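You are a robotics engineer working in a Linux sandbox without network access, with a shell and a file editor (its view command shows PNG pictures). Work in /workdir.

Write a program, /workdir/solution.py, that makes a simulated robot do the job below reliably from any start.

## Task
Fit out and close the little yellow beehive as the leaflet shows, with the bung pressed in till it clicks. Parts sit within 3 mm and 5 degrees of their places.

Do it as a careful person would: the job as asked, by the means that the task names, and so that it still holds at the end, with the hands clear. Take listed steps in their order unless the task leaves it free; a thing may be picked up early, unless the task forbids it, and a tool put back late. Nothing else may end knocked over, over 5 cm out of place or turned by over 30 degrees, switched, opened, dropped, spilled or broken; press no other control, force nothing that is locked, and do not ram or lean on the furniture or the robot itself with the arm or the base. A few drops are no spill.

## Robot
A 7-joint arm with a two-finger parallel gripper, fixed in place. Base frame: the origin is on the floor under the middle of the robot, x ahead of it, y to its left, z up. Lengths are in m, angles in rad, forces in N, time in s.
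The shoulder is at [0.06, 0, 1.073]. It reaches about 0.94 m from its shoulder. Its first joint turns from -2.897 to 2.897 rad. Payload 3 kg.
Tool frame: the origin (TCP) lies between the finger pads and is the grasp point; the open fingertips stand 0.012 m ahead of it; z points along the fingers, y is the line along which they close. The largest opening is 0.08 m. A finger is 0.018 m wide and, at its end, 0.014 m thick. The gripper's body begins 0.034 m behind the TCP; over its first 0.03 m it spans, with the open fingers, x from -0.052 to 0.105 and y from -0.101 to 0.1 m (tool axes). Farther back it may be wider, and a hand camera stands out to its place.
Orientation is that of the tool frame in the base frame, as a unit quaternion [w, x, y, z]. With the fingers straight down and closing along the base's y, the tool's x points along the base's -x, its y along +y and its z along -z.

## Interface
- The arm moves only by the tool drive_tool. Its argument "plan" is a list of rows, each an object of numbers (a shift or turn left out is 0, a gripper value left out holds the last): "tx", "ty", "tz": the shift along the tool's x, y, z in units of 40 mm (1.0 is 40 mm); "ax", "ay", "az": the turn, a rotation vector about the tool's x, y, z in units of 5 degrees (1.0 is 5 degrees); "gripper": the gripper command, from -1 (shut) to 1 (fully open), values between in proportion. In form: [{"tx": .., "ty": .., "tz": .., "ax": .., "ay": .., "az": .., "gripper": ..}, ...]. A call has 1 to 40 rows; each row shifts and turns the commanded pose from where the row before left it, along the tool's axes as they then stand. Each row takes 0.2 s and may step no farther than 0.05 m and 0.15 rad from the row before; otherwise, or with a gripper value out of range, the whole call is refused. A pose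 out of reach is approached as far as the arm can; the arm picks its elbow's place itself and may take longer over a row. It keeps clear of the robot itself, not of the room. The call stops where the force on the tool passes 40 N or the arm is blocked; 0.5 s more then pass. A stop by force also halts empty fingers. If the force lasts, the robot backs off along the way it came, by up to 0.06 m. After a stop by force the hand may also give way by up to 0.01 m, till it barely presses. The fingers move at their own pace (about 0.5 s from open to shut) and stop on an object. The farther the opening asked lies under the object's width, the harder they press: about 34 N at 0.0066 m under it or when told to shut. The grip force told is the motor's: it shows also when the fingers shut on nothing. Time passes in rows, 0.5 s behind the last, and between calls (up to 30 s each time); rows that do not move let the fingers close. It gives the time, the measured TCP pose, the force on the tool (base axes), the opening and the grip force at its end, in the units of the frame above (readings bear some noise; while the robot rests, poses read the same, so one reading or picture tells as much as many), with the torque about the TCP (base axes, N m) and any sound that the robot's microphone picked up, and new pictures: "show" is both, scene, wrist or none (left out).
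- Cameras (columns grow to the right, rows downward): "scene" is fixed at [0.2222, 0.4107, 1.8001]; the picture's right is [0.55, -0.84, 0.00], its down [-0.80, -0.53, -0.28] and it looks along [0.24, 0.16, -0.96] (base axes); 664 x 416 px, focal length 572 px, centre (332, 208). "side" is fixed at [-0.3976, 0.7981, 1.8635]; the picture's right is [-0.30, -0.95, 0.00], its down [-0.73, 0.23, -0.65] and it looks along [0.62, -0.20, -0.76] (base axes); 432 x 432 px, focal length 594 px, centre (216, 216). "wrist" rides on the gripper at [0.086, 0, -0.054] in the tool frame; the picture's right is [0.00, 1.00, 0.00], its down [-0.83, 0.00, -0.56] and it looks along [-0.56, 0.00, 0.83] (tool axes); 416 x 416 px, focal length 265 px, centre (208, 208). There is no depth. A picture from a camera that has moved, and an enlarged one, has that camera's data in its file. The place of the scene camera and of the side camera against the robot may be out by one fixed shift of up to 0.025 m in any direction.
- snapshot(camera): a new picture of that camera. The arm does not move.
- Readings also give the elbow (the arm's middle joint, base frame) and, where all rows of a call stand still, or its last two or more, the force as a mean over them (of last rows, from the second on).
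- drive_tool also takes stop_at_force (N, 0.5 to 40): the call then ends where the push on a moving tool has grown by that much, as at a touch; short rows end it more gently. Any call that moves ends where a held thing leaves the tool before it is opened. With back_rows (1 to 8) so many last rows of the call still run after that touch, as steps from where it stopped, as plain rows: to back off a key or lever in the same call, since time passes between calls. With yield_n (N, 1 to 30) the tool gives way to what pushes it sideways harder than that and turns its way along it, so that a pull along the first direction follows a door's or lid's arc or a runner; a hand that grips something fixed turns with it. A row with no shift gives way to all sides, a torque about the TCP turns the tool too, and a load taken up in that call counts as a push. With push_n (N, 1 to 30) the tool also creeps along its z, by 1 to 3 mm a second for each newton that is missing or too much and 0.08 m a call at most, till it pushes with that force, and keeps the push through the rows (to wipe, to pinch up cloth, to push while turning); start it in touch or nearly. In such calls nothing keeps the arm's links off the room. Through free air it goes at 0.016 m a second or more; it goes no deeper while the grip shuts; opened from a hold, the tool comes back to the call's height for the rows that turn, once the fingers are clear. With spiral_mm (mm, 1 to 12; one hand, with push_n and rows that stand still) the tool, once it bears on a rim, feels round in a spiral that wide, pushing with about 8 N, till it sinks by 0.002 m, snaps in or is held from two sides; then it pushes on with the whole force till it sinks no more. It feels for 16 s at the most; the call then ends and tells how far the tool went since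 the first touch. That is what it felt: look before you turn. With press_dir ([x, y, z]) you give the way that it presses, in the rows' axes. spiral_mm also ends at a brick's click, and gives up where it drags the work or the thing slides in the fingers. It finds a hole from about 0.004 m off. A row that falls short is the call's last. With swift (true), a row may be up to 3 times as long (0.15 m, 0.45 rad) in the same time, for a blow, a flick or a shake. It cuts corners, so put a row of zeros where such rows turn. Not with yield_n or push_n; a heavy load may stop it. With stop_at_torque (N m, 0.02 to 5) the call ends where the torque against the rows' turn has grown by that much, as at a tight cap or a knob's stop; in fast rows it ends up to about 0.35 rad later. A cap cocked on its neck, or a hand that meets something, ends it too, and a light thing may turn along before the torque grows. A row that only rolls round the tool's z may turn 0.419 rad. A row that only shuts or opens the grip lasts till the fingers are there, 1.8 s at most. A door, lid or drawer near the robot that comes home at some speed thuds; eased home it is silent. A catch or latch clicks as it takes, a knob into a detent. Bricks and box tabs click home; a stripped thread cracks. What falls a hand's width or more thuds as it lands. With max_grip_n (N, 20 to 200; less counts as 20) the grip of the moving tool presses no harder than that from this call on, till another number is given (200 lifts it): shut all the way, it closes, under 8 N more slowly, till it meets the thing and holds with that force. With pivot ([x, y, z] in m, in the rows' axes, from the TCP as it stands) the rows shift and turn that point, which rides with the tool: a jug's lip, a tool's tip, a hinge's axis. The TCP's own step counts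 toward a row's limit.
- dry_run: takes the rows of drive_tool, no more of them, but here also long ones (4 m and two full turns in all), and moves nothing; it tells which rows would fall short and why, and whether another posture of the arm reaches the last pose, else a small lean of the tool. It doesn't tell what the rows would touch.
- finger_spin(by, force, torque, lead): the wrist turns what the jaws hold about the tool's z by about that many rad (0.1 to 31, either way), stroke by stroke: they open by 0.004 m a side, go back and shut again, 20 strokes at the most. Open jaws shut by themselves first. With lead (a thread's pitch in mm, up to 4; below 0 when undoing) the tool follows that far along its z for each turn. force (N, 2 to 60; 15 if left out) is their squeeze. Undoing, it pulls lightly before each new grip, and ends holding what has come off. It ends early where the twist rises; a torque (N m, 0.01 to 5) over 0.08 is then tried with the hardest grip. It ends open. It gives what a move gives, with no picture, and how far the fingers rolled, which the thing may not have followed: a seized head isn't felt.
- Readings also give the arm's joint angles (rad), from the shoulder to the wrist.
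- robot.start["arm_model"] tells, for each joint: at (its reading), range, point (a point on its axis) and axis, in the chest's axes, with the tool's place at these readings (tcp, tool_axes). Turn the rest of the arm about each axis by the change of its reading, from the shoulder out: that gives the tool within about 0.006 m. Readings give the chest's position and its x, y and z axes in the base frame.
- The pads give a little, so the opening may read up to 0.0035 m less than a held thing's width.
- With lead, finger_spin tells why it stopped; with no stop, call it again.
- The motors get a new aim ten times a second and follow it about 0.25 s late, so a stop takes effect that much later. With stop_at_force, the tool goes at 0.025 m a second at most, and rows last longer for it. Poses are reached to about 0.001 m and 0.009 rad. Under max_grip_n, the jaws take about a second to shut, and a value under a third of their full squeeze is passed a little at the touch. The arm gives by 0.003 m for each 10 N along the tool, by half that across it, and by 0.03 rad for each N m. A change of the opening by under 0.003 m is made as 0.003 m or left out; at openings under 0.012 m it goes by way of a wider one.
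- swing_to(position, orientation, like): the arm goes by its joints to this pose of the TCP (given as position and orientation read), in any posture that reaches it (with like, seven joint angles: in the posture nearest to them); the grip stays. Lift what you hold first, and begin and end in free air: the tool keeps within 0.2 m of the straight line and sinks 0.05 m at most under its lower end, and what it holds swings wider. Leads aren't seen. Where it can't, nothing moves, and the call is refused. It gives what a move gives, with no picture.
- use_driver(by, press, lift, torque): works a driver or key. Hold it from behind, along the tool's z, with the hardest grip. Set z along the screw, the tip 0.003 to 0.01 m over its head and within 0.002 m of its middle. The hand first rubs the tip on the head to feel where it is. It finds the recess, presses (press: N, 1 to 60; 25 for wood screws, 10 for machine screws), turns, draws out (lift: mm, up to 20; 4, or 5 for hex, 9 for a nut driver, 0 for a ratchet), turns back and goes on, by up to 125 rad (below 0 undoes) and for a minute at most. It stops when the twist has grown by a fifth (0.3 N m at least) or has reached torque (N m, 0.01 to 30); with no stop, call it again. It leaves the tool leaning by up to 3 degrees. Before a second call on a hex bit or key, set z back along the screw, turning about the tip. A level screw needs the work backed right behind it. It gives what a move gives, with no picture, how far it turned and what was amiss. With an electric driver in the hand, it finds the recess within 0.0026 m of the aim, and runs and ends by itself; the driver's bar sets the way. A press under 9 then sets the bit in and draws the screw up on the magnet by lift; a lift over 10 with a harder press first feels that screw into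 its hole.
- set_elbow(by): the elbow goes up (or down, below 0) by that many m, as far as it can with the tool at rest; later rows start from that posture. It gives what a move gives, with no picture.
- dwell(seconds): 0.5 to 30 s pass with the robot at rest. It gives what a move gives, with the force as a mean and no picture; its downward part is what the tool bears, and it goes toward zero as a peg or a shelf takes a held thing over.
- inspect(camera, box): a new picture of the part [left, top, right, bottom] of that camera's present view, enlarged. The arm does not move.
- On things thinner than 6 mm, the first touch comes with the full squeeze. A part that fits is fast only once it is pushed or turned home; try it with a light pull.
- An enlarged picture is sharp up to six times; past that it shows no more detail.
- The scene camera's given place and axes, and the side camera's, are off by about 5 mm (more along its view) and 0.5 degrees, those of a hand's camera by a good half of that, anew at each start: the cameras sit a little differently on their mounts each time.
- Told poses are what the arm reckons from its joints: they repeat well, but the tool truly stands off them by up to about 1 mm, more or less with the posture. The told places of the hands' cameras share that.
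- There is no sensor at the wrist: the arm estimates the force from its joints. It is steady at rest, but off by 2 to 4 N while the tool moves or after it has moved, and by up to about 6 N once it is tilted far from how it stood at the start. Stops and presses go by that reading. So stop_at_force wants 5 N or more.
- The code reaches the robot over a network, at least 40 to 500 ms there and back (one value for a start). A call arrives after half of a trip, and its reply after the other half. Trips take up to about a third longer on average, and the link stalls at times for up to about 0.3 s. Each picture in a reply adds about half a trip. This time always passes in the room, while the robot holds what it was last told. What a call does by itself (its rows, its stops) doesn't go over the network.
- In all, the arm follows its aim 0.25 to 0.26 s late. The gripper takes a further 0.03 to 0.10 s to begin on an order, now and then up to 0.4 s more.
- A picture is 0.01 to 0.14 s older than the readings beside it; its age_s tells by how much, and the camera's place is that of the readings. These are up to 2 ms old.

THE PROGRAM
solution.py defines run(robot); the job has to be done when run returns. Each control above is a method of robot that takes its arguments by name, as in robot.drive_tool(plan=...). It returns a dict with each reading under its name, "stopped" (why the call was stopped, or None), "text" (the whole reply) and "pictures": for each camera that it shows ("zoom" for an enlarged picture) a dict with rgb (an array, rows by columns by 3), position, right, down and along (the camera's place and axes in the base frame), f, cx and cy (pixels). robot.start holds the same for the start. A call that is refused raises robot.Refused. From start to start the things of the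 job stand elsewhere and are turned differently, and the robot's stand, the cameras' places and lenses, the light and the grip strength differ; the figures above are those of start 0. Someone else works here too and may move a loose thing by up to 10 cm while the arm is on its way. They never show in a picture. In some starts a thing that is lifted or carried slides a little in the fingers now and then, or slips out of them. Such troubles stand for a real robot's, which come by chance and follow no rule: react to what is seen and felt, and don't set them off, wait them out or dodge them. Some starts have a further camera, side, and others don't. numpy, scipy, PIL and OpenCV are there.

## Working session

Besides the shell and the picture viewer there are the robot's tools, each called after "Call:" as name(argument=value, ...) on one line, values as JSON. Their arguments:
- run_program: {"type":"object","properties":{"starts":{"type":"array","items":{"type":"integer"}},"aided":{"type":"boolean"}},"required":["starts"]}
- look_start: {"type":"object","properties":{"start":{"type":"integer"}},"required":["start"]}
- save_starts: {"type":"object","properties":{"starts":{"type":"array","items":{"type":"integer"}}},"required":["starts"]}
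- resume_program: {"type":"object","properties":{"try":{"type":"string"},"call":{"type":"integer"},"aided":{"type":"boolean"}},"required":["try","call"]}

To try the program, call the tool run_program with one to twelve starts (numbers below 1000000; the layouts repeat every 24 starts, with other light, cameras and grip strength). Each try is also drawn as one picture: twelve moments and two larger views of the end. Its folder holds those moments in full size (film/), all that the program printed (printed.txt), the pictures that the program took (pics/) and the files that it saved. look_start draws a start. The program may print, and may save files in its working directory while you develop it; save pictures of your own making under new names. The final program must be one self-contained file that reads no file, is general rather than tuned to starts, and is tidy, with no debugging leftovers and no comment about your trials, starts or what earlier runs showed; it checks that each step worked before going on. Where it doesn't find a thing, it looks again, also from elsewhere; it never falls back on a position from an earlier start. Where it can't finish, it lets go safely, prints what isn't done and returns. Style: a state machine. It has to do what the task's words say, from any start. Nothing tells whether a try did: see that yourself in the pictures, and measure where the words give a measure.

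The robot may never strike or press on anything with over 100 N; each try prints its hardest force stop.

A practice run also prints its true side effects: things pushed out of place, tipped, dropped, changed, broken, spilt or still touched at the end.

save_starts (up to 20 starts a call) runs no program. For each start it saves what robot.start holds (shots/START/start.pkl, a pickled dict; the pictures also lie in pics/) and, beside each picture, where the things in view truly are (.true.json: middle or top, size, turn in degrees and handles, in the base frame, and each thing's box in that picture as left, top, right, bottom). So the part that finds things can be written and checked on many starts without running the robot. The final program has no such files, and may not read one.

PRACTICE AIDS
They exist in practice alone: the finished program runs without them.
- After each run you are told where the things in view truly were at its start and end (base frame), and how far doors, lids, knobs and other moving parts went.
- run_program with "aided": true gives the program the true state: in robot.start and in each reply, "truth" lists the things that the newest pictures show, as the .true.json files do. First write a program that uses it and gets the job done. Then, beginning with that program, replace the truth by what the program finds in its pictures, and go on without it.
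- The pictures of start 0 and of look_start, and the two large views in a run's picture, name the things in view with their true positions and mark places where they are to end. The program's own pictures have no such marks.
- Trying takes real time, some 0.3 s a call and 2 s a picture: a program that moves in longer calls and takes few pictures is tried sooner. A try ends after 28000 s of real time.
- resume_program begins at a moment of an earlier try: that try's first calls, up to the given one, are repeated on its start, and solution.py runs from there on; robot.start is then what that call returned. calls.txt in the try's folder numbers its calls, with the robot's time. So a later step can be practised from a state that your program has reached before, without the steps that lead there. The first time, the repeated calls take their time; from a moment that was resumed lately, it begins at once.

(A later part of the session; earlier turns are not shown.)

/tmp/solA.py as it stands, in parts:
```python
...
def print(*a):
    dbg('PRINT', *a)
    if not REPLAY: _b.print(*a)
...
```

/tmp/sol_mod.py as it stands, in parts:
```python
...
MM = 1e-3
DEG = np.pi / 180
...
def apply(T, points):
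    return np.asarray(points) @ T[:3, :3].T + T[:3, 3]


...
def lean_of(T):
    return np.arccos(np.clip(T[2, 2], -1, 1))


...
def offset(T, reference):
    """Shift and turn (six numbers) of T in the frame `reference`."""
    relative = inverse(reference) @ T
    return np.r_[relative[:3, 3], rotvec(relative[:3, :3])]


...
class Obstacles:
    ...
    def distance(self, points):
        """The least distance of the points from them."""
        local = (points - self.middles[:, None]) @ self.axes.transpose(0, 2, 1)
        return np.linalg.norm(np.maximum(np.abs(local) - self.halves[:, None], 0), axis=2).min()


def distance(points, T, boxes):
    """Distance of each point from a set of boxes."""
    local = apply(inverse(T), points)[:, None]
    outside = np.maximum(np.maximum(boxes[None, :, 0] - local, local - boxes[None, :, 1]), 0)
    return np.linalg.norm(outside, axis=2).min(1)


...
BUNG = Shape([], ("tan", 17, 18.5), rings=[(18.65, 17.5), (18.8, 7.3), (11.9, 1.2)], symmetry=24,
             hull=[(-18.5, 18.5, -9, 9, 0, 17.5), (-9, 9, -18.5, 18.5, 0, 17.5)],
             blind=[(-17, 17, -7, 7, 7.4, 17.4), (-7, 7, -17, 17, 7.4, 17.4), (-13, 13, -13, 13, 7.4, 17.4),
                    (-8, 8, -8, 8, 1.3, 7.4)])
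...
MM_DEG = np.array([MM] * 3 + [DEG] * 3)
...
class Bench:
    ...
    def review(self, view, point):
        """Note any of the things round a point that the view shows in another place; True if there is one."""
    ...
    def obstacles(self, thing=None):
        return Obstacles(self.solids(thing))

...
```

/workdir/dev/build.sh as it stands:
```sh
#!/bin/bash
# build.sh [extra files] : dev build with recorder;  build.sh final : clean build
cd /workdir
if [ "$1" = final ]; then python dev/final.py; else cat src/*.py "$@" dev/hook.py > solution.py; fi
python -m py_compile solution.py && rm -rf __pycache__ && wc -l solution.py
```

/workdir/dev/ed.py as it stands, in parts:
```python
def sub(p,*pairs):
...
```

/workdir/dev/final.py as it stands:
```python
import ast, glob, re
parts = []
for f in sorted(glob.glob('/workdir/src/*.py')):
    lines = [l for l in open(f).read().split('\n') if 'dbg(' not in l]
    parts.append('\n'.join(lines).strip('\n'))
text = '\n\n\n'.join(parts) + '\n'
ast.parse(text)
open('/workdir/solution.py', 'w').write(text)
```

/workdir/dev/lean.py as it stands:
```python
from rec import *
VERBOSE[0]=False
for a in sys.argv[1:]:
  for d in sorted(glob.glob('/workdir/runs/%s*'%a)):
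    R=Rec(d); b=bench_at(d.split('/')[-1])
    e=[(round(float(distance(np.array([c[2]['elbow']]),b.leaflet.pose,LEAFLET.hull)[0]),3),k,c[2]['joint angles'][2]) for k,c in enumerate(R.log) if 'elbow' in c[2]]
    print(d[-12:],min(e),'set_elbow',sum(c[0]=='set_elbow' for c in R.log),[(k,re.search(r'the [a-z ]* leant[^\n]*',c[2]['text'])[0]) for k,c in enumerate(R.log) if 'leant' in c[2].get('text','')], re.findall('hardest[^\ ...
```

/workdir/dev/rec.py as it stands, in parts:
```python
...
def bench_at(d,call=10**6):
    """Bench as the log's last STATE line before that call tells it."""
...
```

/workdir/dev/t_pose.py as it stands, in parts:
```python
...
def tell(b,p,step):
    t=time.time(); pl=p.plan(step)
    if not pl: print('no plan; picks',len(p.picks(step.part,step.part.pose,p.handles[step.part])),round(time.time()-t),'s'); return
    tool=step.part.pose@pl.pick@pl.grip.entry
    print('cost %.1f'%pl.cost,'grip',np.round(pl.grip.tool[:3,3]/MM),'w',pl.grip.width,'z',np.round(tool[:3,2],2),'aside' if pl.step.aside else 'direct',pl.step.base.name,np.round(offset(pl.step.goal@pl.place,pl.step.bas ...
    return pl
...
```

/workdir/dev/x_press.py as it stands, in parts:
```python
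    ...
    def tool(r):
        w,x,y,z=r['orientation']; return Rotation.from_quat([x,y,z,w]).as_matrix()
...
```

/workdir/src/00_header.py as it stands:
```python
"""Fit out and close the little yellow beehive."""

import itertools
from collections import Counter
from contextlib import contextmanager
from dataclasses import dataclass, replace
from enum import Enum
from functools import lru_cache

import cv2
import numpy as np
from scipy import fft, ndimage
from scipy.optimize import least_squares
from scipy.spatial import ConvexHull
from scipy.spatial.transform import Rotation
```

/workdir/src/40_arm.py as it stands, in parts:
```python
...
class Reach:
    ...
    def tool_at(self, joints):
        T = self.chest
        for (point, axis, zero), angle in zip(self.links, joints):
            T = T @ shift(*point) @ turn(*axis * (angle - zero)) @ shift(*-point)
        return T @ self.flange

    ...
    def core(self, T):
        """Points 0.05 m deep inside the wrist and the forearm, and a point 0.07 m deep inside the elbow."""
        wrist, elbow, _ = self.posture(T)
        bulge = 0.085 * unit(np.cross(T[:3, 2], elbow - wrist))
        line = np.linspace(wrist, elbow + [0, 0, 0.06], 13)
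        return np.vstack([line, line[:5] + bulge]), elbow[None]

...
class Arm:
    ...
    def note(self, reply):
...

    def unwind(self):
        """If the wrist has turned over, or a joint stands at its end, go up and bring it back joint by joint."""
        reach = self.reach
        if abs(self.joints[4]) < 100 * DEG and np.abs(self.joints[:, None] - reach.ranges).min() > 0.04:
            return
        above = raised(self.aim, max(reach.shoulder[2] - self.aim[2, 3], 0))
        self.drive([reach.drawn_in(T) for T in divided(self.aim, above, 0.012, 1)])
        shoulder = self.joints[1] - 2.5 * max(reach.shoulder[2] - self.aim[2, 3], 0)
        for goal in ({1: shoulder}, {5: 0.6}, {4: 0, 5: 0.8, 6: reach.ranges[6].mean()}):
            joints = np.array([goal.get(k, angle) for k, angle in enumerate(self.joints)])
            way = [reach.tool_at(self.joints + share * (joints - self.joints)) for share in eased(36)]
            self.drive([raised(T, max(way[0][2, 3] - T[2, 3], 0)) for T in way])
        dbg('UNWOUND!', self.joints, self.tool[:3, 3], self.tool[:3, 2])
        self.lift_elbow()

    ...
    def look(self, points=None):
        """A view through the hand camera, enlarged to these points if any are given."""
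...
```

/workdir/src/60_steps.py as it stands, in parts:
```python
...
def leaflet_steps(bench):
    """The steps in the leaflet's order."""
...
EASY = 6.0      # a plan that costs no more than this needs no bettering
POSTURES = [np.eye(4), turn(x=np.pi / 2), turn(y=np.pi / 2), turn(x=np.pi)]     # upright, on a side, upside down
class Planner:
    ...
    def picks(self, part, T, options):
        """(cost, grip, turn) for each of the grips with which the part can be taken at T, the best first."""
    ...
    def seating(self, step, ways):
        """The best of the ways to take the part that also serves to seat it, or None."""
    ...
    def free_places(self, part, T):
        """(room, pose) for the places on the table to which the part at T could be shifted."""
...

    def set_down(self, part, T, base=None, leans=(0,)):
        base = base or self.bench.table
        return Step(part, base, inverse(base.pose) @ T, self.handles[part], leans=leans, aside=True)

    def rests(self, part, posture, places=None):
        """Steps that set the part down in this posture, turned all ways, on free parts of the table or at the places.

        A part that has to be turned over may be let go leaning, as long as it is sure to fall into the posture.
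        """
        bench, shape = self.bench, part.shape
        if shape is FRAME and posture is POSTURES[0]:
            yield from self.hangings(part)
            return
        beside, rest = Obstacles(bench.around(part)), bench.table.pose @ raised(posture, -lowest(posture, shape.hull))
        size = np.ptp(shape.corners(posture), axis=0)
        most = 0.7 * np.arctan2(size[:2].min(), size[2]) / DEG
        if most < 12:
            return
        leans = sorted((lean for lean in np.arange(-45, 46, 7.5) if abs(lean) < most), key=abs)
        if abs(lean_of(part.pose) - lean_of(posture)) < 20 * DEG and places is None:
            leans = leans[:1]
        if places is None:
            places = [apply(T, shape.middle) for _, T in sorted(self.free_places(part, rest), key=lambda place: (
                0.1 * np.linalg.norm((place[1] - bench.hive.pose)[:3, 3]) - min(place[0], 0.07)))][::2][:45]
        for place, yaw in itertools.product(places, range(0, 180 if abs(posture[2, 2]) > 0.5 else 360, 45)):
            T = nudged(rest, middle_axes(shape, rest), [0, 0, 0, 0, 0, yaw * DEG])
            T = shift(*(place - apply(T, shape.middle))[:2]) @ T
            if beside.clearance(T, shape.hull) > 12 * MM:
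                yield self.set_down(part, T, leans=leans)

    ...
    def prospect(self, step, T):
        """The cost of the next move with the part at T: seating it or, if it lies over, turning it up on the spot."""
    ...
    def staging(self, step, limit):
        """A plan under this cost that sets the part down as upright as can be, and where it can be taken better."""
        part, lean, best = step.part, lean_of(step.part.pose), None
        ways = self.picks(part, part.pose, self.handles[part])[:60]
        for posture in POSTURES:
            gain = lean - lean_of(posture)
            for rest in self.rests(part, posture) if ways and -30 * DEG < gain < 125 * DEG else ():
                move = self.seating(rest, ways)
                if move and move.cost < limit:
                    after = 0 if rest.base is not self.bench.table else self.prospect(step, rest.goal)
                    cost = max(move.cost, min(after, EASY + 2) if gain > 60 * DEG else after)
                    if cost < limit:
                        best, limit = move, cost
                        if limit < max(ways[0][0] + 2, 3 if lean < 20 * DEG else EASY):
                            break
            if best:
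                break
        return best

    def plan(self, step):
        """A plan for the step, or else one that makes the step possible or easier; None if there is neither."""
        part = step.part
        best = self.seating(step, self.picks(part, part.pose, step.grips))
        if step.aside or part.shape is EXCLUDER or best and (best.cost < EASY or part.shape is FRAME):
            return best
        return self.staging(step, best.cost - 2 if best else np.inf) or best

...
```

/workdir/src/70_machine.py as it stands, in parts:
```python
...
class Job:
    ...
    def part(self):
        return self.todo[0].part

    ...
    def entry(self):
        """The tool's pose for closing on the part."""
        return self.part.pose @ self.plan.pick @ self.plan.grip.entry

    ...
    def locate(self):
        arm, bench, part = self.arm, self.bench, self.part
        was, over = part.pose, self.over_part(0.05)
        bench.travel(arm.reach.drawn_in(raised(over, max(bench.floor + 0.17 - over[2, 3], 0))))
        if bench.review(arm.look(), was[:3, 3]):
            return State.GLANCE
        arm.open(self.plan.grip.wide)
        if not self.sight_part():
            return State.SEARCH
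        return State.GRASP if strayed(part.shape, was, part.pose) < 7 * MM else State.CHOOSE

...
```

```bash
cd /workdir; cp -r src src_bak8; cd dev; cat ed.py; cat > /tmp/x.py <<'E'
from ed import sub
sub('00_header.py',('from contextlib import contextmanager','from contextlib import contextmanager, suppress'))
sub('40_arm.py',('''    def unwind(self):''','''    def level_elbow(self):
        """Bring the elbow's axis exactly level, which leaves the most room under it."""
        here = self.reach.tool_at(self.joints)
        like = least_squares(lambda joints: np.r_[10 * offset(self.reach.tool_at(joints), here), joints[2]], self.joints).x
        x, y, z, w = Rotation.from_matrix(self.aim[:3, :3]).as_quat().tolist()
        with suppress(self.robot.Refused):
            self.note(self.robot.swing_to(position=self.aim[:3, 3].tolist(), orientation=[w, x, y, z], like=like.tolist()))

    def unwind(self):'''))
sub('70_machine.py',('''        if bench.review(arm.look(), was[:3, 3]):
''','''        if bench.obstacles().distance(arm.reach.core(self.entry())[1]) < 0.1:
            arm.level_elbow()
        if bench.review(arm.look(), was[:3, 3]):
'''))
sub('60_steps.py',('''        if abs(lean_of(part.pose) - lean_of(posture)) < 20 * DEG and places is None:
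            leans = leans[:1]
        if places is None:
            places = [apply(T, shape.middle) for _, T in sorted(self.free_places(part, rest), key=lambda place: (
                0.1 * np.linalg.norm((place[1] - bench.hive.pose)[:3, 3]) - min(place[0], 0.07)))][::2][:45]
''','''        if places is None and abs(lean_of(part.pose) - lean_of(posture)) < 20 * DEG:
            leans, places = leans[:1], self.roomy_places(part, rest, part, 0.6)
        elif places is None:
            places = self.roomy_places(part, rest, bench.hive, 0.1)[:45]
'''),
('''    def set_down(self''','''    def roomy_places(self, part, T, near, weight):
        """The part's middle at some of those, by their room less so much of their distance from the thing `near`."""
        places = sorted(self.free_places(part, T), key=lambda place: (
            weight * np.linalg.norm((place[1] - near.pose)[:3, 3]) - min(place[0], 0.07)))
        return [apply(P, part.shape.middle) for _, P in places[::2]]

    def set_down(self'''),
(('''        part, lean, best = step.part, lean_of(step.part.pose), None
''','''    def plan(self, step):'''),'''        part, lean, best, least = step.part, lean_of(step.part.pose), None, np.inf
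        ways, enough = self.picks(part, part.pose, self.handles[part])[:60], 3 if lean < 20 * DEG else EASY
        for posture in POSTURES:
            gain = lean - lean_of(posture)
            for rest in self.rests(part, posture) if ways and -30 * DEG < gain < 125 * DEG else ():
                move = self.seating(rest, ways)
                if move and move.cost < min(limit, least):
                    after = 0 if rest.base is not self.bench.table else self.prospect(step, rest.goal)
                    after = min(after, EASY + 2) if gain > 60 * DEG else after
                    if after < limit and move.cost + after < least:
                        best, least = move, move.cost + after
                        if move.cost < max(ways[0][0] + 2, enough) and after < enough:
                            break
            if best:
                break
        return best

'''))
E
PYTHONPATH=. python /tmp/x.py; ./build.sh; sed -n '/def staging/,/def pusher/p' ../src/60_steps.py; cat t_mix.py; cat > /tmp/x.py <<'E'
from t_pose import *
b=bench_at('057_start138',471); steps=leaflet_steps(b); p=Planner(b,steps); step=[s for s in steps if s.part is b.bung][0]
tell(b,p,step)
E
PYTHONPATH=.:$PYTHONPATH python /tmp/x.py; wc -l mix1.txt; grep -c -i "stuck\|loop" mix1.txt; grep -i "stuck\|loop" mix1.txt
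```

```text
def sub(p,*pairs):
    p='/workdir/src/'+p if '/' not in p else p
    s=open(p).read()
    for a,b in pairs:
        if isinstance(a,tuple):
            i=s.index(a[0]); j=s.index(a[1],i) if a[1] else len(s); s=s[:i]+b+s[j:]
        else:
            assert s.count(a)==1,(p,a,s.count(a)); s=s.replace(a,b)
    open(p,'w').write(s)
2431 solution.py
    def staging(self, step, limit):
        """A plan under this cost that sets the part down as upright as can be, and where it can be taken better."""
        part, lean, best, least = step.part, lean_of(step.part.pose), None, np.inf
        ways, enough = self.picks(part, part.pose, self.handles[part])[:60], 3 if lean < 20 * DEG else EASY
        for posture in POSTURES:
            gain = lean - lean_of(posture)
            for rest in self.rests(part, posture) if ways and -30 * DEG < gain < 125 * DEG else ():
                move = self.seating(rest, ways)
                if move and move.cost < min(limit, least):
                    after = 0 if rest.base is not self.bench.table else self.prospect(step, rest.goal)
                    after = min(after, EASY + 2) if gain > 60 * DEG else after
                    if after < limit and move.cost + after < least:
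                        best, least = move, move.cost + after
                        if move.cost < max(ways[0][0] + 2, enough) and after < enough:
                            break
            if best:
                break
        return best

    def plan(self, step):
        """A plan for the step, or else one that makes the step possible or easier; None if there is neither."""
        part = step.part
        best = self.seating(step, self.picks(part, part.pose, step.grips))
        if step.aside or part.shape is EXCLUDER or best and (best.cost < EASY or part.shape is FRAME):
            return best
        return self.staging(step, best.cost - 2 if best else np.inf) or best

    def pusher(self, part, direction, length):
# t_mix.py SEED COUNT : plan whole jobs for kits of one layout seen from the stand of another
from t_pose import *
import os
VERBOSE[0]=False
if not os.path.exists('lay.pkl'):
    L={}
    for d in sorted(glob.glob('/workdir/runs/04[012]_*')+glob.glob('/workdir/runs/05[13]_*')):
        n=int(re.search(r'start(\d+)',d)[1])%24; k=int(re.search(r'\[(\d+)\] STATE',open(d+'/log.txt').read())[1])
        b=bench_at(os.path.basename(d),k); L[n]=(b.table.pose,{t.name:t.place for t in b.things})
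    pickle.dump(L,open('lay.pkl','wb'))
L=pickle.load(open('lay.pkl','rb'))
class R: start=pickle.load(open('/workdir/shots/0/start.pkl','rb'))
def mk(i,j,seed):
    b=Bench(Arm(R)); b.table.pose=L[i][0]; rng=np.random.default_rng(seed)
    for t in b.things: t.place=L[j][1][t.name]
    for t in (b.block,b.feeder,b.bung):
        for _ in range(30):
            T=t.pose@shift(*rng.normal(size=2)*0.012)@turn(z=rng.uniform(0,6.3))
            if Obstacles(b.around(t)).clearance(T,t.shape.hull)>0.015: t.pose=T; break
    b.note_extent(); return b
def far(b): return max(np.linalg.norm((t.pose[:3,3]-b.arm.reach.shoulder)[:2]) for t in b.things if t is not b.leaflet)
def job(b):
    todo=leaflet_steps(b); P=Planner(b,todo); out=[]; n=0
    while todo:
        st=todo[0]; n+=1
        if st.again: todo.pop(0); continue
        if n>7: return out+['LOOP '+st.part.name]
        pl=P.plan(st); nm=st.part.name.split()[-1][:4]
        if pl:
            if pl.cost>4 or pl.step is not st: out.append('%s%s %.1f'%(nm,'' if pl.step is st else '>',pl.cost))
            b.lodge(st.part,pl.step.base,pl.step.seat)
            if pl.step is st: todo.pop(0); n=0 if not st.aside else n
            continue
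        s=st.part.holder not in b.holders and P.shove(st.part)
        if s: out.append('shove '+nm); st.part.pose=s[2]; continue
        c=not st.aside and P.clearing(st)
        if not c: return out+['STUCK '+st.part.name]
        out.append('clear '+c.part.name)
        if c.part in b.holders and strayed(c.part.shape,c.goal,c.part.pose)>0.038: todo.insert(1,P.set_down(c.part,c.part.pose))
        todo.insert(0,c)
    return out
if __name__=='__main__':
    rng=np.random.default_rng(int(sys.argv[1])); k=0
    while k<int(sys.argv[2]):
        i,j,s=rng.integers(24),rng.integers(24),rng.integers(1000); b=mk(i,j,s)
        if far(b)>0.86: continue
        k+=1; t=time.time(); print(i,j,s,'far %.2f'%far(b),job(b),round(time.time()-t),flush=True)
cost 12.0 grip [-13.   0.  21.] w 0.037 z [ 0.12  0.45 -0.88] aside table [-225.   75.    0.   -0.    0.   90.] z [-0.33 -0.33 -0.88] 9 s
120 mix1.txt
0
```

```bash
cd /workdir/dev; cat > /tmp/y.py <<'E'
from ed import sub
sub('60_steps.py',('''            leans, places = leans[:1], self.roomy''','''            leans, places = leans[:5 if shape is BUNG else 1], self.roomy'''),
('''A part that has to be turned over may be let go leaning''','''The bung, or a part that has to be turned over, may be let go leaning'''),
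('''leaning, as long as it is sure to fall into the posture.''','''leaning if it is sure to fall into the posture.'''))
E
PYTHONPATH=. python /tmp/y.py; ./build.sh;  PYTHONPATH=.:$PYTHONPATH python /tmp/x.py; cat >> /tmp/x.py <<'E'
ways=p.picks(b.bung,b.bung.pose,p.handles[b.bung])[:60]; print([(round(c,1),np.round(g.tool[:3,3]/MM),round(np.arcsin(g.tool[2,0])/DEG)) for c,g,s in ways])
for rest in list(p.rests(b.bung,POSTURES[0]))[:40]:
    m=p.seating(rest,ways); print(np.round(offset(rest.goal,b.hive.pose)/MM_DEG),m and (round(m.cost,1),round(lean_of(m.place)/DEG)))
E
PYTHONPATH=.:$PYTHONPATH python /tmp/x.py | grep -v None
```

```text
2431 solution.py
cost 12.3 grip [-13.   0.  21.] w 0.037 z [ 0.12  0.45 -0.88] aside table [ 275. -122.    2.    6.    6.  -90.] z [ 0.25  0.25 -0.94] 6 s
cost 12.3 grip [-13.   0.  21.] w 0.037 z [ 0.12  0.45 -0.88] aside table [ 275. -122.    2.    6.    6.  -90.] z [ 0.25  0.25 -0.94] 6 s
[(np.float64(10.4), array([-13.,   0.,  21.]), 28), (np.float64(10.8), array([-13.,   0.,  21.]), 28), (np.float64(10.9), array([-13.,   0.,  21.]), 28)]
[ 275. -125.   -1.   -0.    0.    0.] (np.float64(22.1), 8)
[ 275. -125.   -1.   -0.    0.   90.] (np.float64(12.3), 8)
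[ 275. -125.   -1.   -0.    0.  135.] (np.float64(15.7), 15)
[ 250. -150.   -0.   -0.    0.   90.] (np.float64(13.0), 8)
[ 250. -125.   -1.   -0.    0.    0.] (np.float64(14.9), 0)
[ 250. -125.   -1.   -0.    0.   90.] (np.float64(12.0), 8)
[ 100. -150.   -0.   -0.    0.   90.] (np.float64(12.9), 15)
```

```bash
cd /workdir/dev; STEPS=3 python mkres.py 057_start138 471 && ./build.sh /tmp/res.py
```

```text
bung
2447 solution.py
```

Call:
resume_program(try="057_start138", call=471)

```text
start 138: the program ran to its end; ended at 1110 s after 154 calls; force stops 0; side effects: none; picture: runs/059_start138/film.png
truly, at the start (base frame, m): comb frame middle [0.273, 0.57, 0.797], turned 136.0 degrees; comb frame middle [0.239, 0.602, 0.797], turned 136.0 degrees; comb frame middle [0.205, 0.635, 0.797], turned 136.0 degrees; comb frame middle [0.171, 0.667, 0.797], turned 136.0 degrees; queen excluder middle [0.376, 0.695, 0.789], turned 122.0 degrees; bee feeder middle [0.242, 0.778, 0.784], turned 19.0 degrees; entrance block middle [0.135, 0.731, 0.751], turned -57.0 degrees; crown board middle [0.576, 0.135, 0.75], turned 135.0 degrees; hive roof middle [0.705, 0.344, 0.768], turned 136.0 degrees; feed hole bung middle [0.358, 0.813, 0.749], turned -104.0 degrees; beehive leaflet middle [0.247, 0.335, 0.873], turned 135.0 degrees; grooved post middle [0.773, 0.047, 0.81], turned -135.0 degrees; mating hive body middle [0.441, 0.511, 0.79], turned 135.0 degrees
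truly, at the end (base frame, m): entrance block middle [0.5, 0.528, 0.761], turned -45.0 degrees; crown board middle [0.428, 0.498, 0.85], turned 135.0 degrees; hive roof middle [0.429, 0.499, 0.858], turned 135.0 degrees; feed hole bung middle [0.428, 0.498, 0.849], turned -150.0 degrees; mating hive body middle [0.441, 0.511, 0.79], turned 135.0 degrees; excluder holder middle [0.375, 0.696, 0.751], turned 122.0 degrees; beehive leaflet middle [0.247, 0.335, 0.873], turned 135.0 degrees; frame holder middle [0.221, 0.62, 0.79], turned 136.0 degrees
```

```bash
cd /workdir/dev; ./rng 059_start138 0 130 130 | grep -v "follow\|find" | head -70; python lean.py 059; ./build.sh; cat load.py | head -20; (nohup python t_mix.py 1 120 > mix2.txt 2>&1 &)
```

```text
[1] mount [-0.13 1.57 2.03 -0.04 0.07 -0.16]
[1] == FIND_HIVE bung
[1] == GLANCE bung
[7] == CHOOSE bung
[7] plan 12.252 [-12.8 0 21.3] tilt 28 entry [0 0 0 0 0 -0.] drop 0.000 STAGING [ 275. -125. -1. 0 0 90.] lean 7.500
[23] shut 35.100 [ 0.07 -0.13 -0.51 -0.08 -0.18 0.13] [ 1.6 -0.5 -0.9]
[29] held 0.734 [ 0.4 0 -0.1 0 0 0 ]
[39] mouth True [-1.3 -0.6 9.9 0 -0.4 0.2]
[40] down False [ 0.8 0.1 -0.8 0 -0.4 0.2] [-0.2 0 0.1]
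[42] == RECOVER bung
[49] HUNT bung [[[-0.70443, 0.70978, 0.0, 0.3206], [-0.70978, -0.70443, 0.0, 0.78073], [0.0, 0.0, 1.0, 0.73948]], [[-0.86861, -0.4
[57] cand 1.637 0.813 0.3887 0.950 -0.150 [0.319 0.779 0.748] 1
[57] cand 1.199 0.664 0.3604 0.913 0.100 [0.319 0.779 0.755] 179
[57] cand 1.141 0.653 0.301 0.956 0.100 [0.319 0.779 0.755] 173
[57] cand 1.564 0.789 0.336 0.962 -0.150 [0.319 0.779 0.749] 6
[57] cand 0.867 0.565 0.2278 0.930 0.205 [0.32 0.777 0.754] 148
[57] cand 0.872 0.485 0.2042 0.943 0.100 [0.318 0.778 0.755] 160
[57] cand 1.656 0.832 0.3892 0.950 -0.150 [0.319 0.779 0.748] 0
[57] cand 1.193 0.661 0.359 0.912 0.100 [0.319 0.779 0.755] 179
[57] cand 1.164 0.651 0.331 0.938 0.100 [0.319 0.779 0.755] 180
[57] cand 1.677 0.857 0.3857 0.950 -0.150 [0.319 0.779 0.748] 0
[57] cand 1.166 0.657 0.333 0.917 0.100 [0.319 0.779 0.755] 179
[57] cand 1.171 0.656 0.3364 0.926 0.100 [0.319 0.779 0.755] 180
[57] cand 1.629 0.826 0.3691 0.947 -0.150 [0.319 0.779 0.748] 0
[57] cand 1.161 0.649 0.334 0.927 0.100 [0.319 0.779 0.755] 180
[57] cand 1.644 0.828 0.3794 0.956 -0.150 [0.319 0.779 0.748] 0
[57] cand 1.684 0.857 0.3853 0.974 -0.150 [0.319 0.779 0.748] 0
[57] cand 1.209 0.676 0.359 0.913 0.100 [0.319 0.779 0.755] 179
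[57] cand 1.718 0.907 0.378 0.942 -0.150 [0.319 0.779 0.748] 1
[57] cand 1.652 0.840 0.3713 0.971 -0.150 [0.319 0.779 0.748] 1
[57] cand 1.180 0.652 0.3462 0.937 0.100 [0.319 0.779 0.755] 180
[57] cand 1.629 0.826 0.3691 0.947 -0.150 [0.319 0.779 0.748] 0
[57] cand 1.680 0.863 0.3792 0.962 -0.150 [0.319 0.779 0.748] 0
[57] cand 1.629 0.826 0.3691 0.947 -0.150 [0.319 0.779 0.748] 0
[57] cand 1.680 0.863 0.3792 0.962 -0.150 [0.319 0.779 0.748] 0
[57] singly 0.907 [0.9377431906614786, 0.9533806367996318, 0.9499089621545699]
[57] FOUND! 0.907 0.942 [ 275.4 -122.1 -0.3 0.8 -0.5 -12.9] middle [0.3188 0.7789 0.7485] lean 1.038
[57] == CHOOSE bung
[57] plan 2.398 [-2.1 0 22.4] tilt 19 entry [ 0 0. 0 0 0 -0.] drop 0.000
[71] shut 35.700 [ 0.02 0.08 0.05 0.28 -0.02 0.09] [1.7 0.1 0.1]
[76] held 0.850 [-0.2 0.2 0.1 -0.3 0 -0.1]
[79] held 0.831 [-0.2 -0.1 0.2 0 -0.1 0 ]
[86] mouth True [-0.2 0.3 7.8 0.1 0 0.2]
[87] down False [-0.2 0.3 1. 0.1 0 0.2] [-0.2 0.6 2.1]
[87] == PRESS bung
[88] pressed 0.931 [-0.6 -0.3 6.4] 
[89] pressed 0.839 [-1.7 -0.2 11.8] 
[90] pressed 1.146 [-2.9 -2.1 17.1] 
[91] SOUND heard snap
[91] pressed 0.146 [-4.2 -3.7 20. ] snap
[96] CHECK bung 0.842 [ 0.3 0.1 0 0 0 0 ] rival 0.891 [ 0.2 -0.6 0.6 -1.2 -0.1 0 ]
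[96] == GLANCE crown board
[104] adjust hive body 0.606 [-0.1 -0.1 -0.2 0 0 0.1]
[104] CHECK crown board 0.989 [-1. 0.3 0.1 0 -0.1 0.1] rival 0.989 [-0.9 0.1 0.4 -0.1 -0.1 0.1]
[104] == GLANCE roof
[110] == CHOOSE roof
[110] plan 0.254 [-0.8 0 51.1] tilt 8 entry [0. 0 0. 0 0. 0.] drop 0.000
[124] shut 20.100 [ 0.53 0.62 -0.01 0.17 -0.1 -0.3 ] [-1.6 1.1 2.8]
[130] held 0.706 [ 1. 0.1 -0.2 -0.1 -0.5 0 ]
[130] adjust hive body 0.000 [0 0 0 0 0. -0.]

059_start138 (0.077, 21, 0.084) set_elbow 1 [] []
2431 solution.py
import glob,sys
_src='def dbg(*a):\n    if VERBOSE[0]: print(*[("%.3f"%x) if isinstance(x,float) else x for x in a])\nVERBOSE=[True]\n'+''.join(open(f).read() for f in sorted(glob.glob('/workdir/src/*.py')))
open('/tmp/sol_mod.py','w').write(_src)
sys.path.insert(0,'/tmp')
from sol_mod import *
from mont import mont
import pickle,json,time
np.set_printoptions(precision=4,suppress=True,linewidth=200)
def draw(view,items,k=1):
    im=np.clip(view.image,0,255).astype(np.uint8).copy()
    if k!=1: im=cv2.resize(im,None,fx=k,fy=k,interpolation=cv2.INTER_CUBIC)
    for it in items:
        o=Outline(it[0],it[1],view,it[2] if len(it)>2 else ())
        if not len(o.points): continue
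        m,w=o.measure(0.8*MM)
        for u,mm,ww,sc in zip(o.pixels,m,w,o.scale):
            ok=ww>0.1 and abs(mm)<max(.6*MM*sc,.9)
            y,x=int(u[1]*k),int(u[0]*k); im[y:y+(k>1)+1,x:x+(k>1)+1]=(0,255,0) if ok else (255,0,255)
    return im
```

Call:
run_program(starts=[125,126,127,128,129,130,131,132])

```text
start 125: the program ran to its end; ended at 1152 s after 593 calls; force stops 0; side effects: none; picture: runs/060_start125/film.png
truly, at the start (base frame, m): comb frame middle [0.808, -0.084, 0.797], turned -90.0 degrees; comb frame middle [0.808, -0.131, 0.797], turned -90.0 degrees; comb frame middle [0.809, -0.178, 0.797], turned -90.0 degrees; comb frame middle [0.809, -0.225, 0.797], turned -90.0 degrees; queen excluder middle [0.643, -0.061, 0.789], turned -90.0 degrees; bee feeder middle [0.61, -0.147, 0.784], turned -115.0 degrees; entrance block middle [0.894, -0.304, 0.751], turned -88.0 degrees; crown board middle [0.808, 0.359, 0.75], turned -94.0 degrees; hive roof middle [0.628, 0.361, 0.768], turned -90.0 degrees; feed hole bung middle [0.617, -0.242, 0.749], turned -44.0 degrees; excluder holder middle [0.643, -0.063, 0.751], turned -90.0 degrees
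truly, at the end (base frame, m): comb frame middle [0.746, 0.182, 0.797], turned -90.0 degrees; comb frame middle [0.746, 0.148, 0.797], turned -90.0 degrees; comb frame middle [0.746, 0.113, 0.797], turned -90.0 degrees; comb frame middle [0.744, 0.079, 0.797], turned -90.0 degrees; queen excluder middle [0.744, 0.056, 0.794], turned -90.0 degrees; bee feeder middle [0.745, 0.029, 0.794], turned -90.0 degrees; entrance block middle [0.672, 0.132, 0.761], turned -90.0 degrees; crown board middle [0.746, 0.102, 0.85], turned -90.0 degrees; hive roof middle [0.745, 0.101, 0.858], turned -90.0 degrees; feed hole bung middle [0.746, 0.102, 0.849], turned -44.0 degrees; mating hive body middle [0.727, 0.102, 0.79], turned -90.0 degrees; excluder holder middle [0.643, -0.063, 0.751], turned -89.0 degrees; beehive leaflet middle [0.988, 0.142, 0.873], turned -90.0 degrees; frame holder middle [0.809, -0.155, 0.79], turned -90.0 degrees

start 126: the program ran to its end; ended at 1501 s after 662 calls; force stops 0; side effects: none; picture: runs/060_start126/film.png
truly, at the start (base frame, m): comb frame middle [0.511, 0.484, 0.797], turned -46.0 degrees; comb frame middle [0.544, 0.451, 0.797], turned -46.0 degrees; comb frame middle [0.577, 0.417, 0.797], turned -46.0 degrees; comb frame middle [0.61, 0.384, 0.797], turned -46.0 degrees; queen excluder middle [0.415, 0.35, 0.789], turned -69.0 degrees; bee feeder middle [0.531, 0.292, 0.784], turned -151.0 degrees; entrance block middle [0.705, 0.505, 0.751], turned 143.0 degrees; crown board middle [0.183, 0.81, 0.75], turned -42.0 degrees; hive roof middle [0.099, 0.662, 0.768], turned -48.0 degrees; feed hole bung middle [0.438, 0.248, 0.749], turned 71.0 degrees; mating hive body middle [0.337, 0.549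, 0.79], turned -45.0 degrees; excluder holder middle [0.415, 0.348, 0.751], turned -69.0 degrees; frame holder middle [0.56, 0.434, 0.79], turned -46.0 degrees
truly, at the end (base frame, m): comb frame middle [0.293, 0.62, 0.797], turned -45.0 degrees; comb frame middle [0.317, 0.595, 0.797], turned -45.0 degrees; comb frame middle [0.341, 0.571, 0.797], turned -45.0 degrees; comb frame middle [0.366, 0.547, 0.797], turned -45.0 degrees; queen excluder middle [0.383, 0.531, 0.794], turned -45.0 degrees; bee feeder middle [0.401, 0.512, 0.794], turned 135.0 degrees; entrance block middle [0.277, 0.533, 0.761], turned 135.0 degrees; crown board middle [0.35, 0.563, 0.85], turned -45.0 degrees; hive roof middle [0.35, 0.563, 0.858], turned -45.0 degrees; feed hole bung middle [0.35, 0.563, 0.849], turned 71.0 degrees; mating hive body middle [0.337, 0.55, 0.79], turned -45.0 degrees; excluder holder middle [0.415, 0.348, 0.751], turned -69.0 degrees; beehive leaflet middle [0.519, 0.731, 0.873], turned -45.0 degrees; frame holder middle [0.56, 0.434, 0.79], turned -45.0 degrees

start 127: the program ran to its end; ended at 980 s after 523 calls; force stops 0; side effects: none; picture: runs/060_start127/film.png
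truly, at the start (base frame, m): comb frame middle [0.654, 0.325, 0.797], turned -43.0 degrees; comb frame middle [0.688, 0.293, 0.797], turned -43.0 degrees; comb frame middle [0.722, 0.261, 0.797], turned -43.0 degrees; comb frame middle [0.757, 0.23, 0.797], turned -43.0 degrees; queen excluder middle [0.542, 0.239, 0.789], turned -43.0 degrees; bee feeder middle [0.61, 0.196, 0.784], turned -41.0 degrees; entrance block middle [0.552, 0.111, 0.751], turned 61.0 degrees; crown board middle [0.35, 0.654, 0.75], turned -45.0 degrees; hive roof middle [0.212, 0.559, 0.768], turned -49.0 degrees; feed hole bung middle [0.657, 0.065, 0.749], turned -128.0 degrees; excluder holder middle [0.544, 0.237, 0.751], turned -43.0 degrees; mating hive body middle [0.479, 0.408, 0.79], turned -45.0 degrees
truly, at the end (base frame, m): comb frame middle [0.434, 0.478, 0.797], turned -45.0 degrees; comb frame middle [0.458, 0.454, 0.797], turned -45.0 degrees; comb frame middle [0.482, 0.43, 0.797], turned -45.0 degrees; comb frame middle [0.507, 0.406, 0.797], turned -45.0 degrees; queen excluder middle [0.524, 0.39, 0.794], turned -45.0 degrees; bee feeder middle [0.542, 0.371, 0.794], turned -45.0 degrees; entrance block middle [0.419, 0.391, 0.761], turned 135.0 degrees; crown board middle [0.492, 0.422, 0.85], turned -44.0 degrees; hive roof middle [0.492, 0.422, 0.858], turned -44.0 degrees; feed hole bung middle [0.492, 0.422, 0.849], turned -130.0 degrees; mating hive body middle [0.478, 0.409, 0.79], turned -45.0 degrees; excluder holder middle [0.544, 0.238, 0.751], turned -44.0 degrees; beehive leaflet middle [0.66, 0.59, 0.873], turned -45.0 degrees; frame holder middle [0.705, 0.277, 0.79], turned -43.0 degrees

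start 128: the program ran to its end; ended at 1168 s after 570 calls; force stops 0; side effects: none; picture: runs/060_start128/film.png
truly, at the start (base frame, m): comb frame middle [0.664, 0.488, 0.797], turned -45.0 degrees; comb frame middle [0.698, 0.455, 0.797], turned -45.0 degrees; comb frame middle [0.731, 0.422, 0.797], turned -45.0 degrees; comb frame middle [0.764, 0.388, 0.797], turned -45.0 degrees; queen excluder middle [0.556, 0.394, 0.789], turned -53.0 degrees; bee feeder middle [0.822, 0.345, 0.784], turned -18.0 degrees; entrance block middle [0.629, 0.342, 0.751], turned 35.0 degrees; crown board middle [0.35, 0.795, 0.75], turned -45.0 degrees; hive roof middle [0.214, 0.711, 0.768], turned -49.0 degrees; feed hole bung middle [0.567, 0.271, 0.749], turned -107.0 degrees
truly, at the end (base frame, m): comb frame middle [0.435, 0.62, 0.797], turned -45.0 degrees; comb frame middle [0.458, 0.596, 0.797], turned -45.0 degrees; comb frame middle [0.483, 0.571, 0.797], turned -45.0 degrees; comb frame middle [0.506, 0.547, 0.797], turned -45.0 degrees; queen excluder middle [0.524, 0.53, 0.794], turned -45.0 degrees; bee feeder middle [0.542, 0.512, 0.794], turned -45.0 degrees; entrance block middle [0.418, 0.532, 0.761], turned 135.0 degrees; crown board middle [0.492, 0.563, 0.85], turned -45.0 degrees; hive roof middle [0.491, 0.563, 0.858], turned -45.0 degrees; feed hole bung middle [0.492, 0.563, 0.849], turned -107.0 degrees; mating hive body middle [0.478, 0.55, 0.79], turned -45.0 degrees; excluder holder middle [0.557, 0.393, 0.751], turned -53.0 degrees; beehive leaflet middle [0.66, 0.731, 0.873], turned -45.0 degrees; frame holder middle [0.715, 0.438, 0.79], turned -45.0 degrees

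start 129: the program ran to its end; ended at 1001 s after 501 calls; force stops 0; side effects: none; picture: runs/060_start129/film.png
truly, at the start (base frame, m): comb frame middle [0.735, 0.276, 0.797], turned -45.0 degrees; comb frame middle [0.768, 0.243, 0.797], turned -45.0 degrees; comb frame middle [0.802, 0.209, 0.797], turned -45.0 degrees; comb frame middle [0.835, 0.176, 0.797], turned -45.0 degrees; queen excluder middle [0.636, 0.173, 0.789], turned -42.0 degrees; bee feeder middle [0.446, 0.247, 0.784], turned 40.0 degrees; entrance block middle [0.738, 0.138, 0.751], turned 142.0 degrees; crown board middle [0.421, 0.583, 0.75], turned -45.0 degrees; hive roof middle [0.304, 0.448, 0.768], turned -47.0 degrees; feed hole bung middle [0.74, -0.028, 0.749], turned 87.0 degrees; excluder holder middle [0.638, 0.172, 0.751], turned -42.0 degrees
truly, at the end (base frame, m): comb frame middle [0.506, 0.407, 0.797], turned -45.0 degrees; comb frame middle [0.529, 0.383, 0.797], turned -45.0 degrees; comb frame middle [0.554, 0.358, 0.797], turned -45.0 degrees; comb frame middle [0.577, 0.334, 0.797], turned -45.0 degrees; queen excluder middle [0.594, 0.317, 0.794], turned -45.0 degrees; bee feeder middle [0.613, 0.298, 0.794], turned -45.0 degrees; entrance block middle [0.489, 0.32, 0.761], turned -45.0 degrees; crown board middle [0.562, 0.351, 0.85], turned -45.0 degrees; hive roof middle [0.562, 0.349, 0.858], turned -45.0 degrees; feed hole bung middle [0.562, 0.351, 0.849], turned 86.0 degrees; mating hive body middle [0.549, 0.337, 0.79], turned -45.0 degrees; excluder holder middle [0.637, 0.172, 0.751], turned -42.0 degrees; beehive leaflet middle [0.731, 0.519, 0.873], turned -45.0 degrees; frame holder middle [0.785, 0.226, 0.79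], turned -45.0 degrees

start 130: the program ran to its end; ended at 904 s after 538 calls; force stops 0; side effects: none; picture: runs/060_start130/film.png
truly, at the start (base frame, m): comb frame middle [0.346, 0.5, 0.797], turned 135.0 degrees; comb frame middle [0.313, 0.533, 0.797], turned 135.0 degrees; comb frame middle [0.28, 0.567, 0.797], turned 135.0 degrees; comb frame middle [0.247, 0.6, 0.797], turned 135.0 degrees; queen excluder middle [0.453, 0.602, 0.789], turned 134.0 degrees; bee feeder middle [0.593, 0.595, 0.784], turned -138.0 degrees; entrance block middle [0.367, 0.635, 0.751], turned -153.0 degrees; crown board middle [0.674, 0.072, 0.75], turned -93.0 degrees; hive roof middle [0.787, 0.296, 0.768], turned 130.0 degrees; feed hole bung middle [0.403, 0.736, 0.749], turned -108.0 degrees; beehive leaflet middle [0.298, 0.297, 0.873], turned 136.0 degrees; frame holder middle [0.296, 0.55, 0.79], turned 135.0 degrees
truly, at the end (base frame, m): comb frame middle [0.556, 0.37, 0.797], turned 135.0 degrees; comb frame middle [0.532, 0.394, 0.797], turned 135.0 degrees; comb frame middle [0.507, 0.418, 0.797], turned 135.0 degrees; comb frame middle [0.484, 0.443, 0.797], turned 135.0 degrees; queen excluder middle [0.467, 0.459, 0.794], turned 135.0 degrees; bee feeder middle [0.447, 0.478, 0.794], turned 135.0 degrees; entrance block middle [0.572, 0.457, 0.761], turned 135.0 degrees; crown board middle [0.5, 0.427, 0.85], turned -45.0 degrees; hive roof middle [0.498, 0.428, 0.858], turned 135.0 degrees; feed hole bung middle [0.5, 0.427, 0.849], turned -124.0 degrees; mating hive body middle [0.512, 0.44, 0.79], turned 135.0 degrees; excluder holder middle [0.45, 0.604, 0.751], turned 134.0 degrees; beehive leaflet middle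 [0.298, 0.297, 0.873], turned 136.0 degrees; frame holder middle [0.296, 0.55, 0.79], turned 135.0 degrees

start 131: the program ran to its end; ended at 927 s after 492 calls; force stops 0; side effects: none; picture: runs/060_start131/film.png
truly, at the start (base frame, m): comb frame middle [0.645, 0.497, 0.797], turned -50.0 degrees; comb frame middle [0.675, 0.461, 0.797], turned -50.0 degrees; comb frame middle [0.704, 0.425, 0.797], turned -50.0 degrees; comb frame middle [0.734, 0.388, 0.797], turned -50.0 degrees; queen excluder middle [0.52, 0.356, 0.789], turned -28.0 degrees; bee feeder middle [0.588, 0.289, 0.784], turned 152.0 degrees; entrance block middle [0.692, 0.265, 0.751], turned 70.0 degrees; crown board middle [0.332, 0.801, 0.75], turned -46.0 degrees; hive roof middle [0.218, 0.693, 0.768], turned -45.0 degrees; feed hole bung middle [0.791, 0.342, 0.749], turned 57.0 degrees; excluder holder middle [0.522, 0.355, 0.751], turned -28.0 degrees; mating hive body middle [0.479, 0.549, 0.79], turned -45.0 degrees; frame holder middle [0.69, 0.443, 0.79], turned -50.0 degrees
truly, at the end (base frame, m): comb frame middle [0.435, 0.62, 0.797], turned -45.0 degrees; comb frame middle [0.458, 0.596, 0.797], turned -45.0 degrees; comb frame middle [0.482, 0.571, 0.797], turned -45.0 degrees; comb frame middle [0.507, 0.547, 0.797], turned -45.0 degrees; queen excluder middle [0.523, 0.529, 0.794], turned -45.0 degrees; bee feeder middle [0.542, 0.51, 0.794], turned 135.0 degrees; entrance block middle [0.418, 0.532, 0.761], turned -45.0 degrees; crown board middle [0.492, 0.563, 0.85], turned -46.0 degrees; hive roof middle [0.491, 0.562, 0.858], turned -46.0 degrees; mating hive body middle [0.478, 0.55, 0.79], turned -45.0 degrees; excluder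 holder middle [0.522, 0.355, 0.751], turned -28.0 degrees; frame holder middle [0.69, 0.443, 0.79], turned -51.0 degrees; beehive leaflet middle [0.66, 0.731, 0.873], turned -45.0 degrees

start 132: the program ran to its end; ended at 954 s after 534 calls; force stops 0; side effects: none; picture: runs/060_start132/film.png
truly, at the start (base frame, m): comb frame middle [0.67, 0.48, 0.797], turned -50.0 degrees; comb frame middle [0.701, 0.445, 0.797], turned -50.0 degrees; comb frame middle [0.731, 0.409, 0.797], turned -50.0 degrees; comb frame middle [0.762, 0.373, 0.797], turned -50.0 degrees; queen excluder middle [0.544, 0.384, 0.789], turned -58.0 degrees; bee feeder middle [0.629, 0.239, 0.784], turned 93.0 degrees; entrance block middle [0.41, 0.421, 0.751], turned 106.0 degrees; crown board middle [0.363, 0.764, 0.75], turned -45.0 degrees; hive roof middle [0.204, 0.708, 0.768], turned -46.0 degrees; feed hole bung middle [0.764, 0.282, 0.749], turned 17.0 degrees
truly, at the end (base frame, m): comb frame middle [0.435, 0.619, 0.797], turned -45.0 degrees; comb frame middle [0.459, 0.595, 0.797], turned -45.0 degrees; comb frame middle [0.483, 0.571, 0.797], turned -45.0 degrees; comb frame middle [0.508, 0.547, 0.797], turned -45.0 degrees; queen excluder middle [0.525, 0.53, 0.794], turned -45.0 degrees; bee feeder middle [0.543, 0.511, 0.794], turned 135.0 degrees; entrance block middle [0.42, 0.532, 0.761], turned 135.0 degrees; crown board middle [0.492, 0.563, 0.85], turned -45.0 degrees; hive roof middle [0.492, 0.562, 0.858], turned -45.0 degrees; feed hole bung middle [0.492, 0.563, 0.849], turned 17.0 degrees; mating hive body middle [0.479, 0.55, 0.79], turned -45.0 degrees; excluder holder middle [0.546, 0.382, 0.751], turned -58.0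 degrees; beehive leaflet middle [0.66, 0.731, 0.873], turned -45.0 degrees; frame holder middle [0.716, 0.427, 0.79], turned -50.0 degrees
```

```bash
cd /workdir/dev; python ev.py 060 | cut -c1-300; python lean.py 060; wc -l mix2.txt; grep -i "stuck\|loop\|Error" mix2.txt
```

```text
060_start125 594  HELD1@269 CLEARING!@295 BLOCKED@356
060_start126 663  REVIEW feeder 0@35 HELD1@286 CLEARING!@313 SEARCH@398 SLIPPED@506 FOUND!@521 HELD1@543
060_start127 524  REVIEW feeder 0@26 REVIEW bung 0@63 HELD1@132 SLIPPED@133 FOUND!@149 INSERT FAILED@191 HELD1@235 OFFSEAT!@439
060_start128 571  HELD1@94 SEARCH@346 HELD1@368 SLIPPED@408 FOUND!@424 REVIEW roof 0@529 HELD1@554
060_start129 502  REVIEW entrance block@164 SEARCH@307 HELD1@478
060_start130 539  REVIEW excluder holder@166 HELD1@517
060_start131 493  HELD1@274 HELD1@278 HELD1@281
060_start132 535  HELD1@468 OFFSEAT!@494
060_start125 (0.602, 353, 0.183) set_elbow 6 [(356, 'the forearm leant on something, up to 27 N'), (358, 'the forearm leant on something, up to 5 N'), (359, 'the forearm leant on something, up to 7 N')] []
060_start126 (0.553, 368, -0.202) set_elbow 5 [] []
060_start127 (0.604, 271, -0.438) set_elbow 5 [] []
060_start128 (0.643, 81, -0.262) set_elbow 7 [] []
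060_start129 (0.593, 119, -0.873) set_elbow 7 [] []
060_start130 (0.115, 451, 0.234) set_elbow 5 [] []
060_start131 (0.634, 400, -0.312) set_elbow 4 [] []
060_start132 (0.661, 398, -0.188) set_elbow 2 [] []
74 mix2.txt
```

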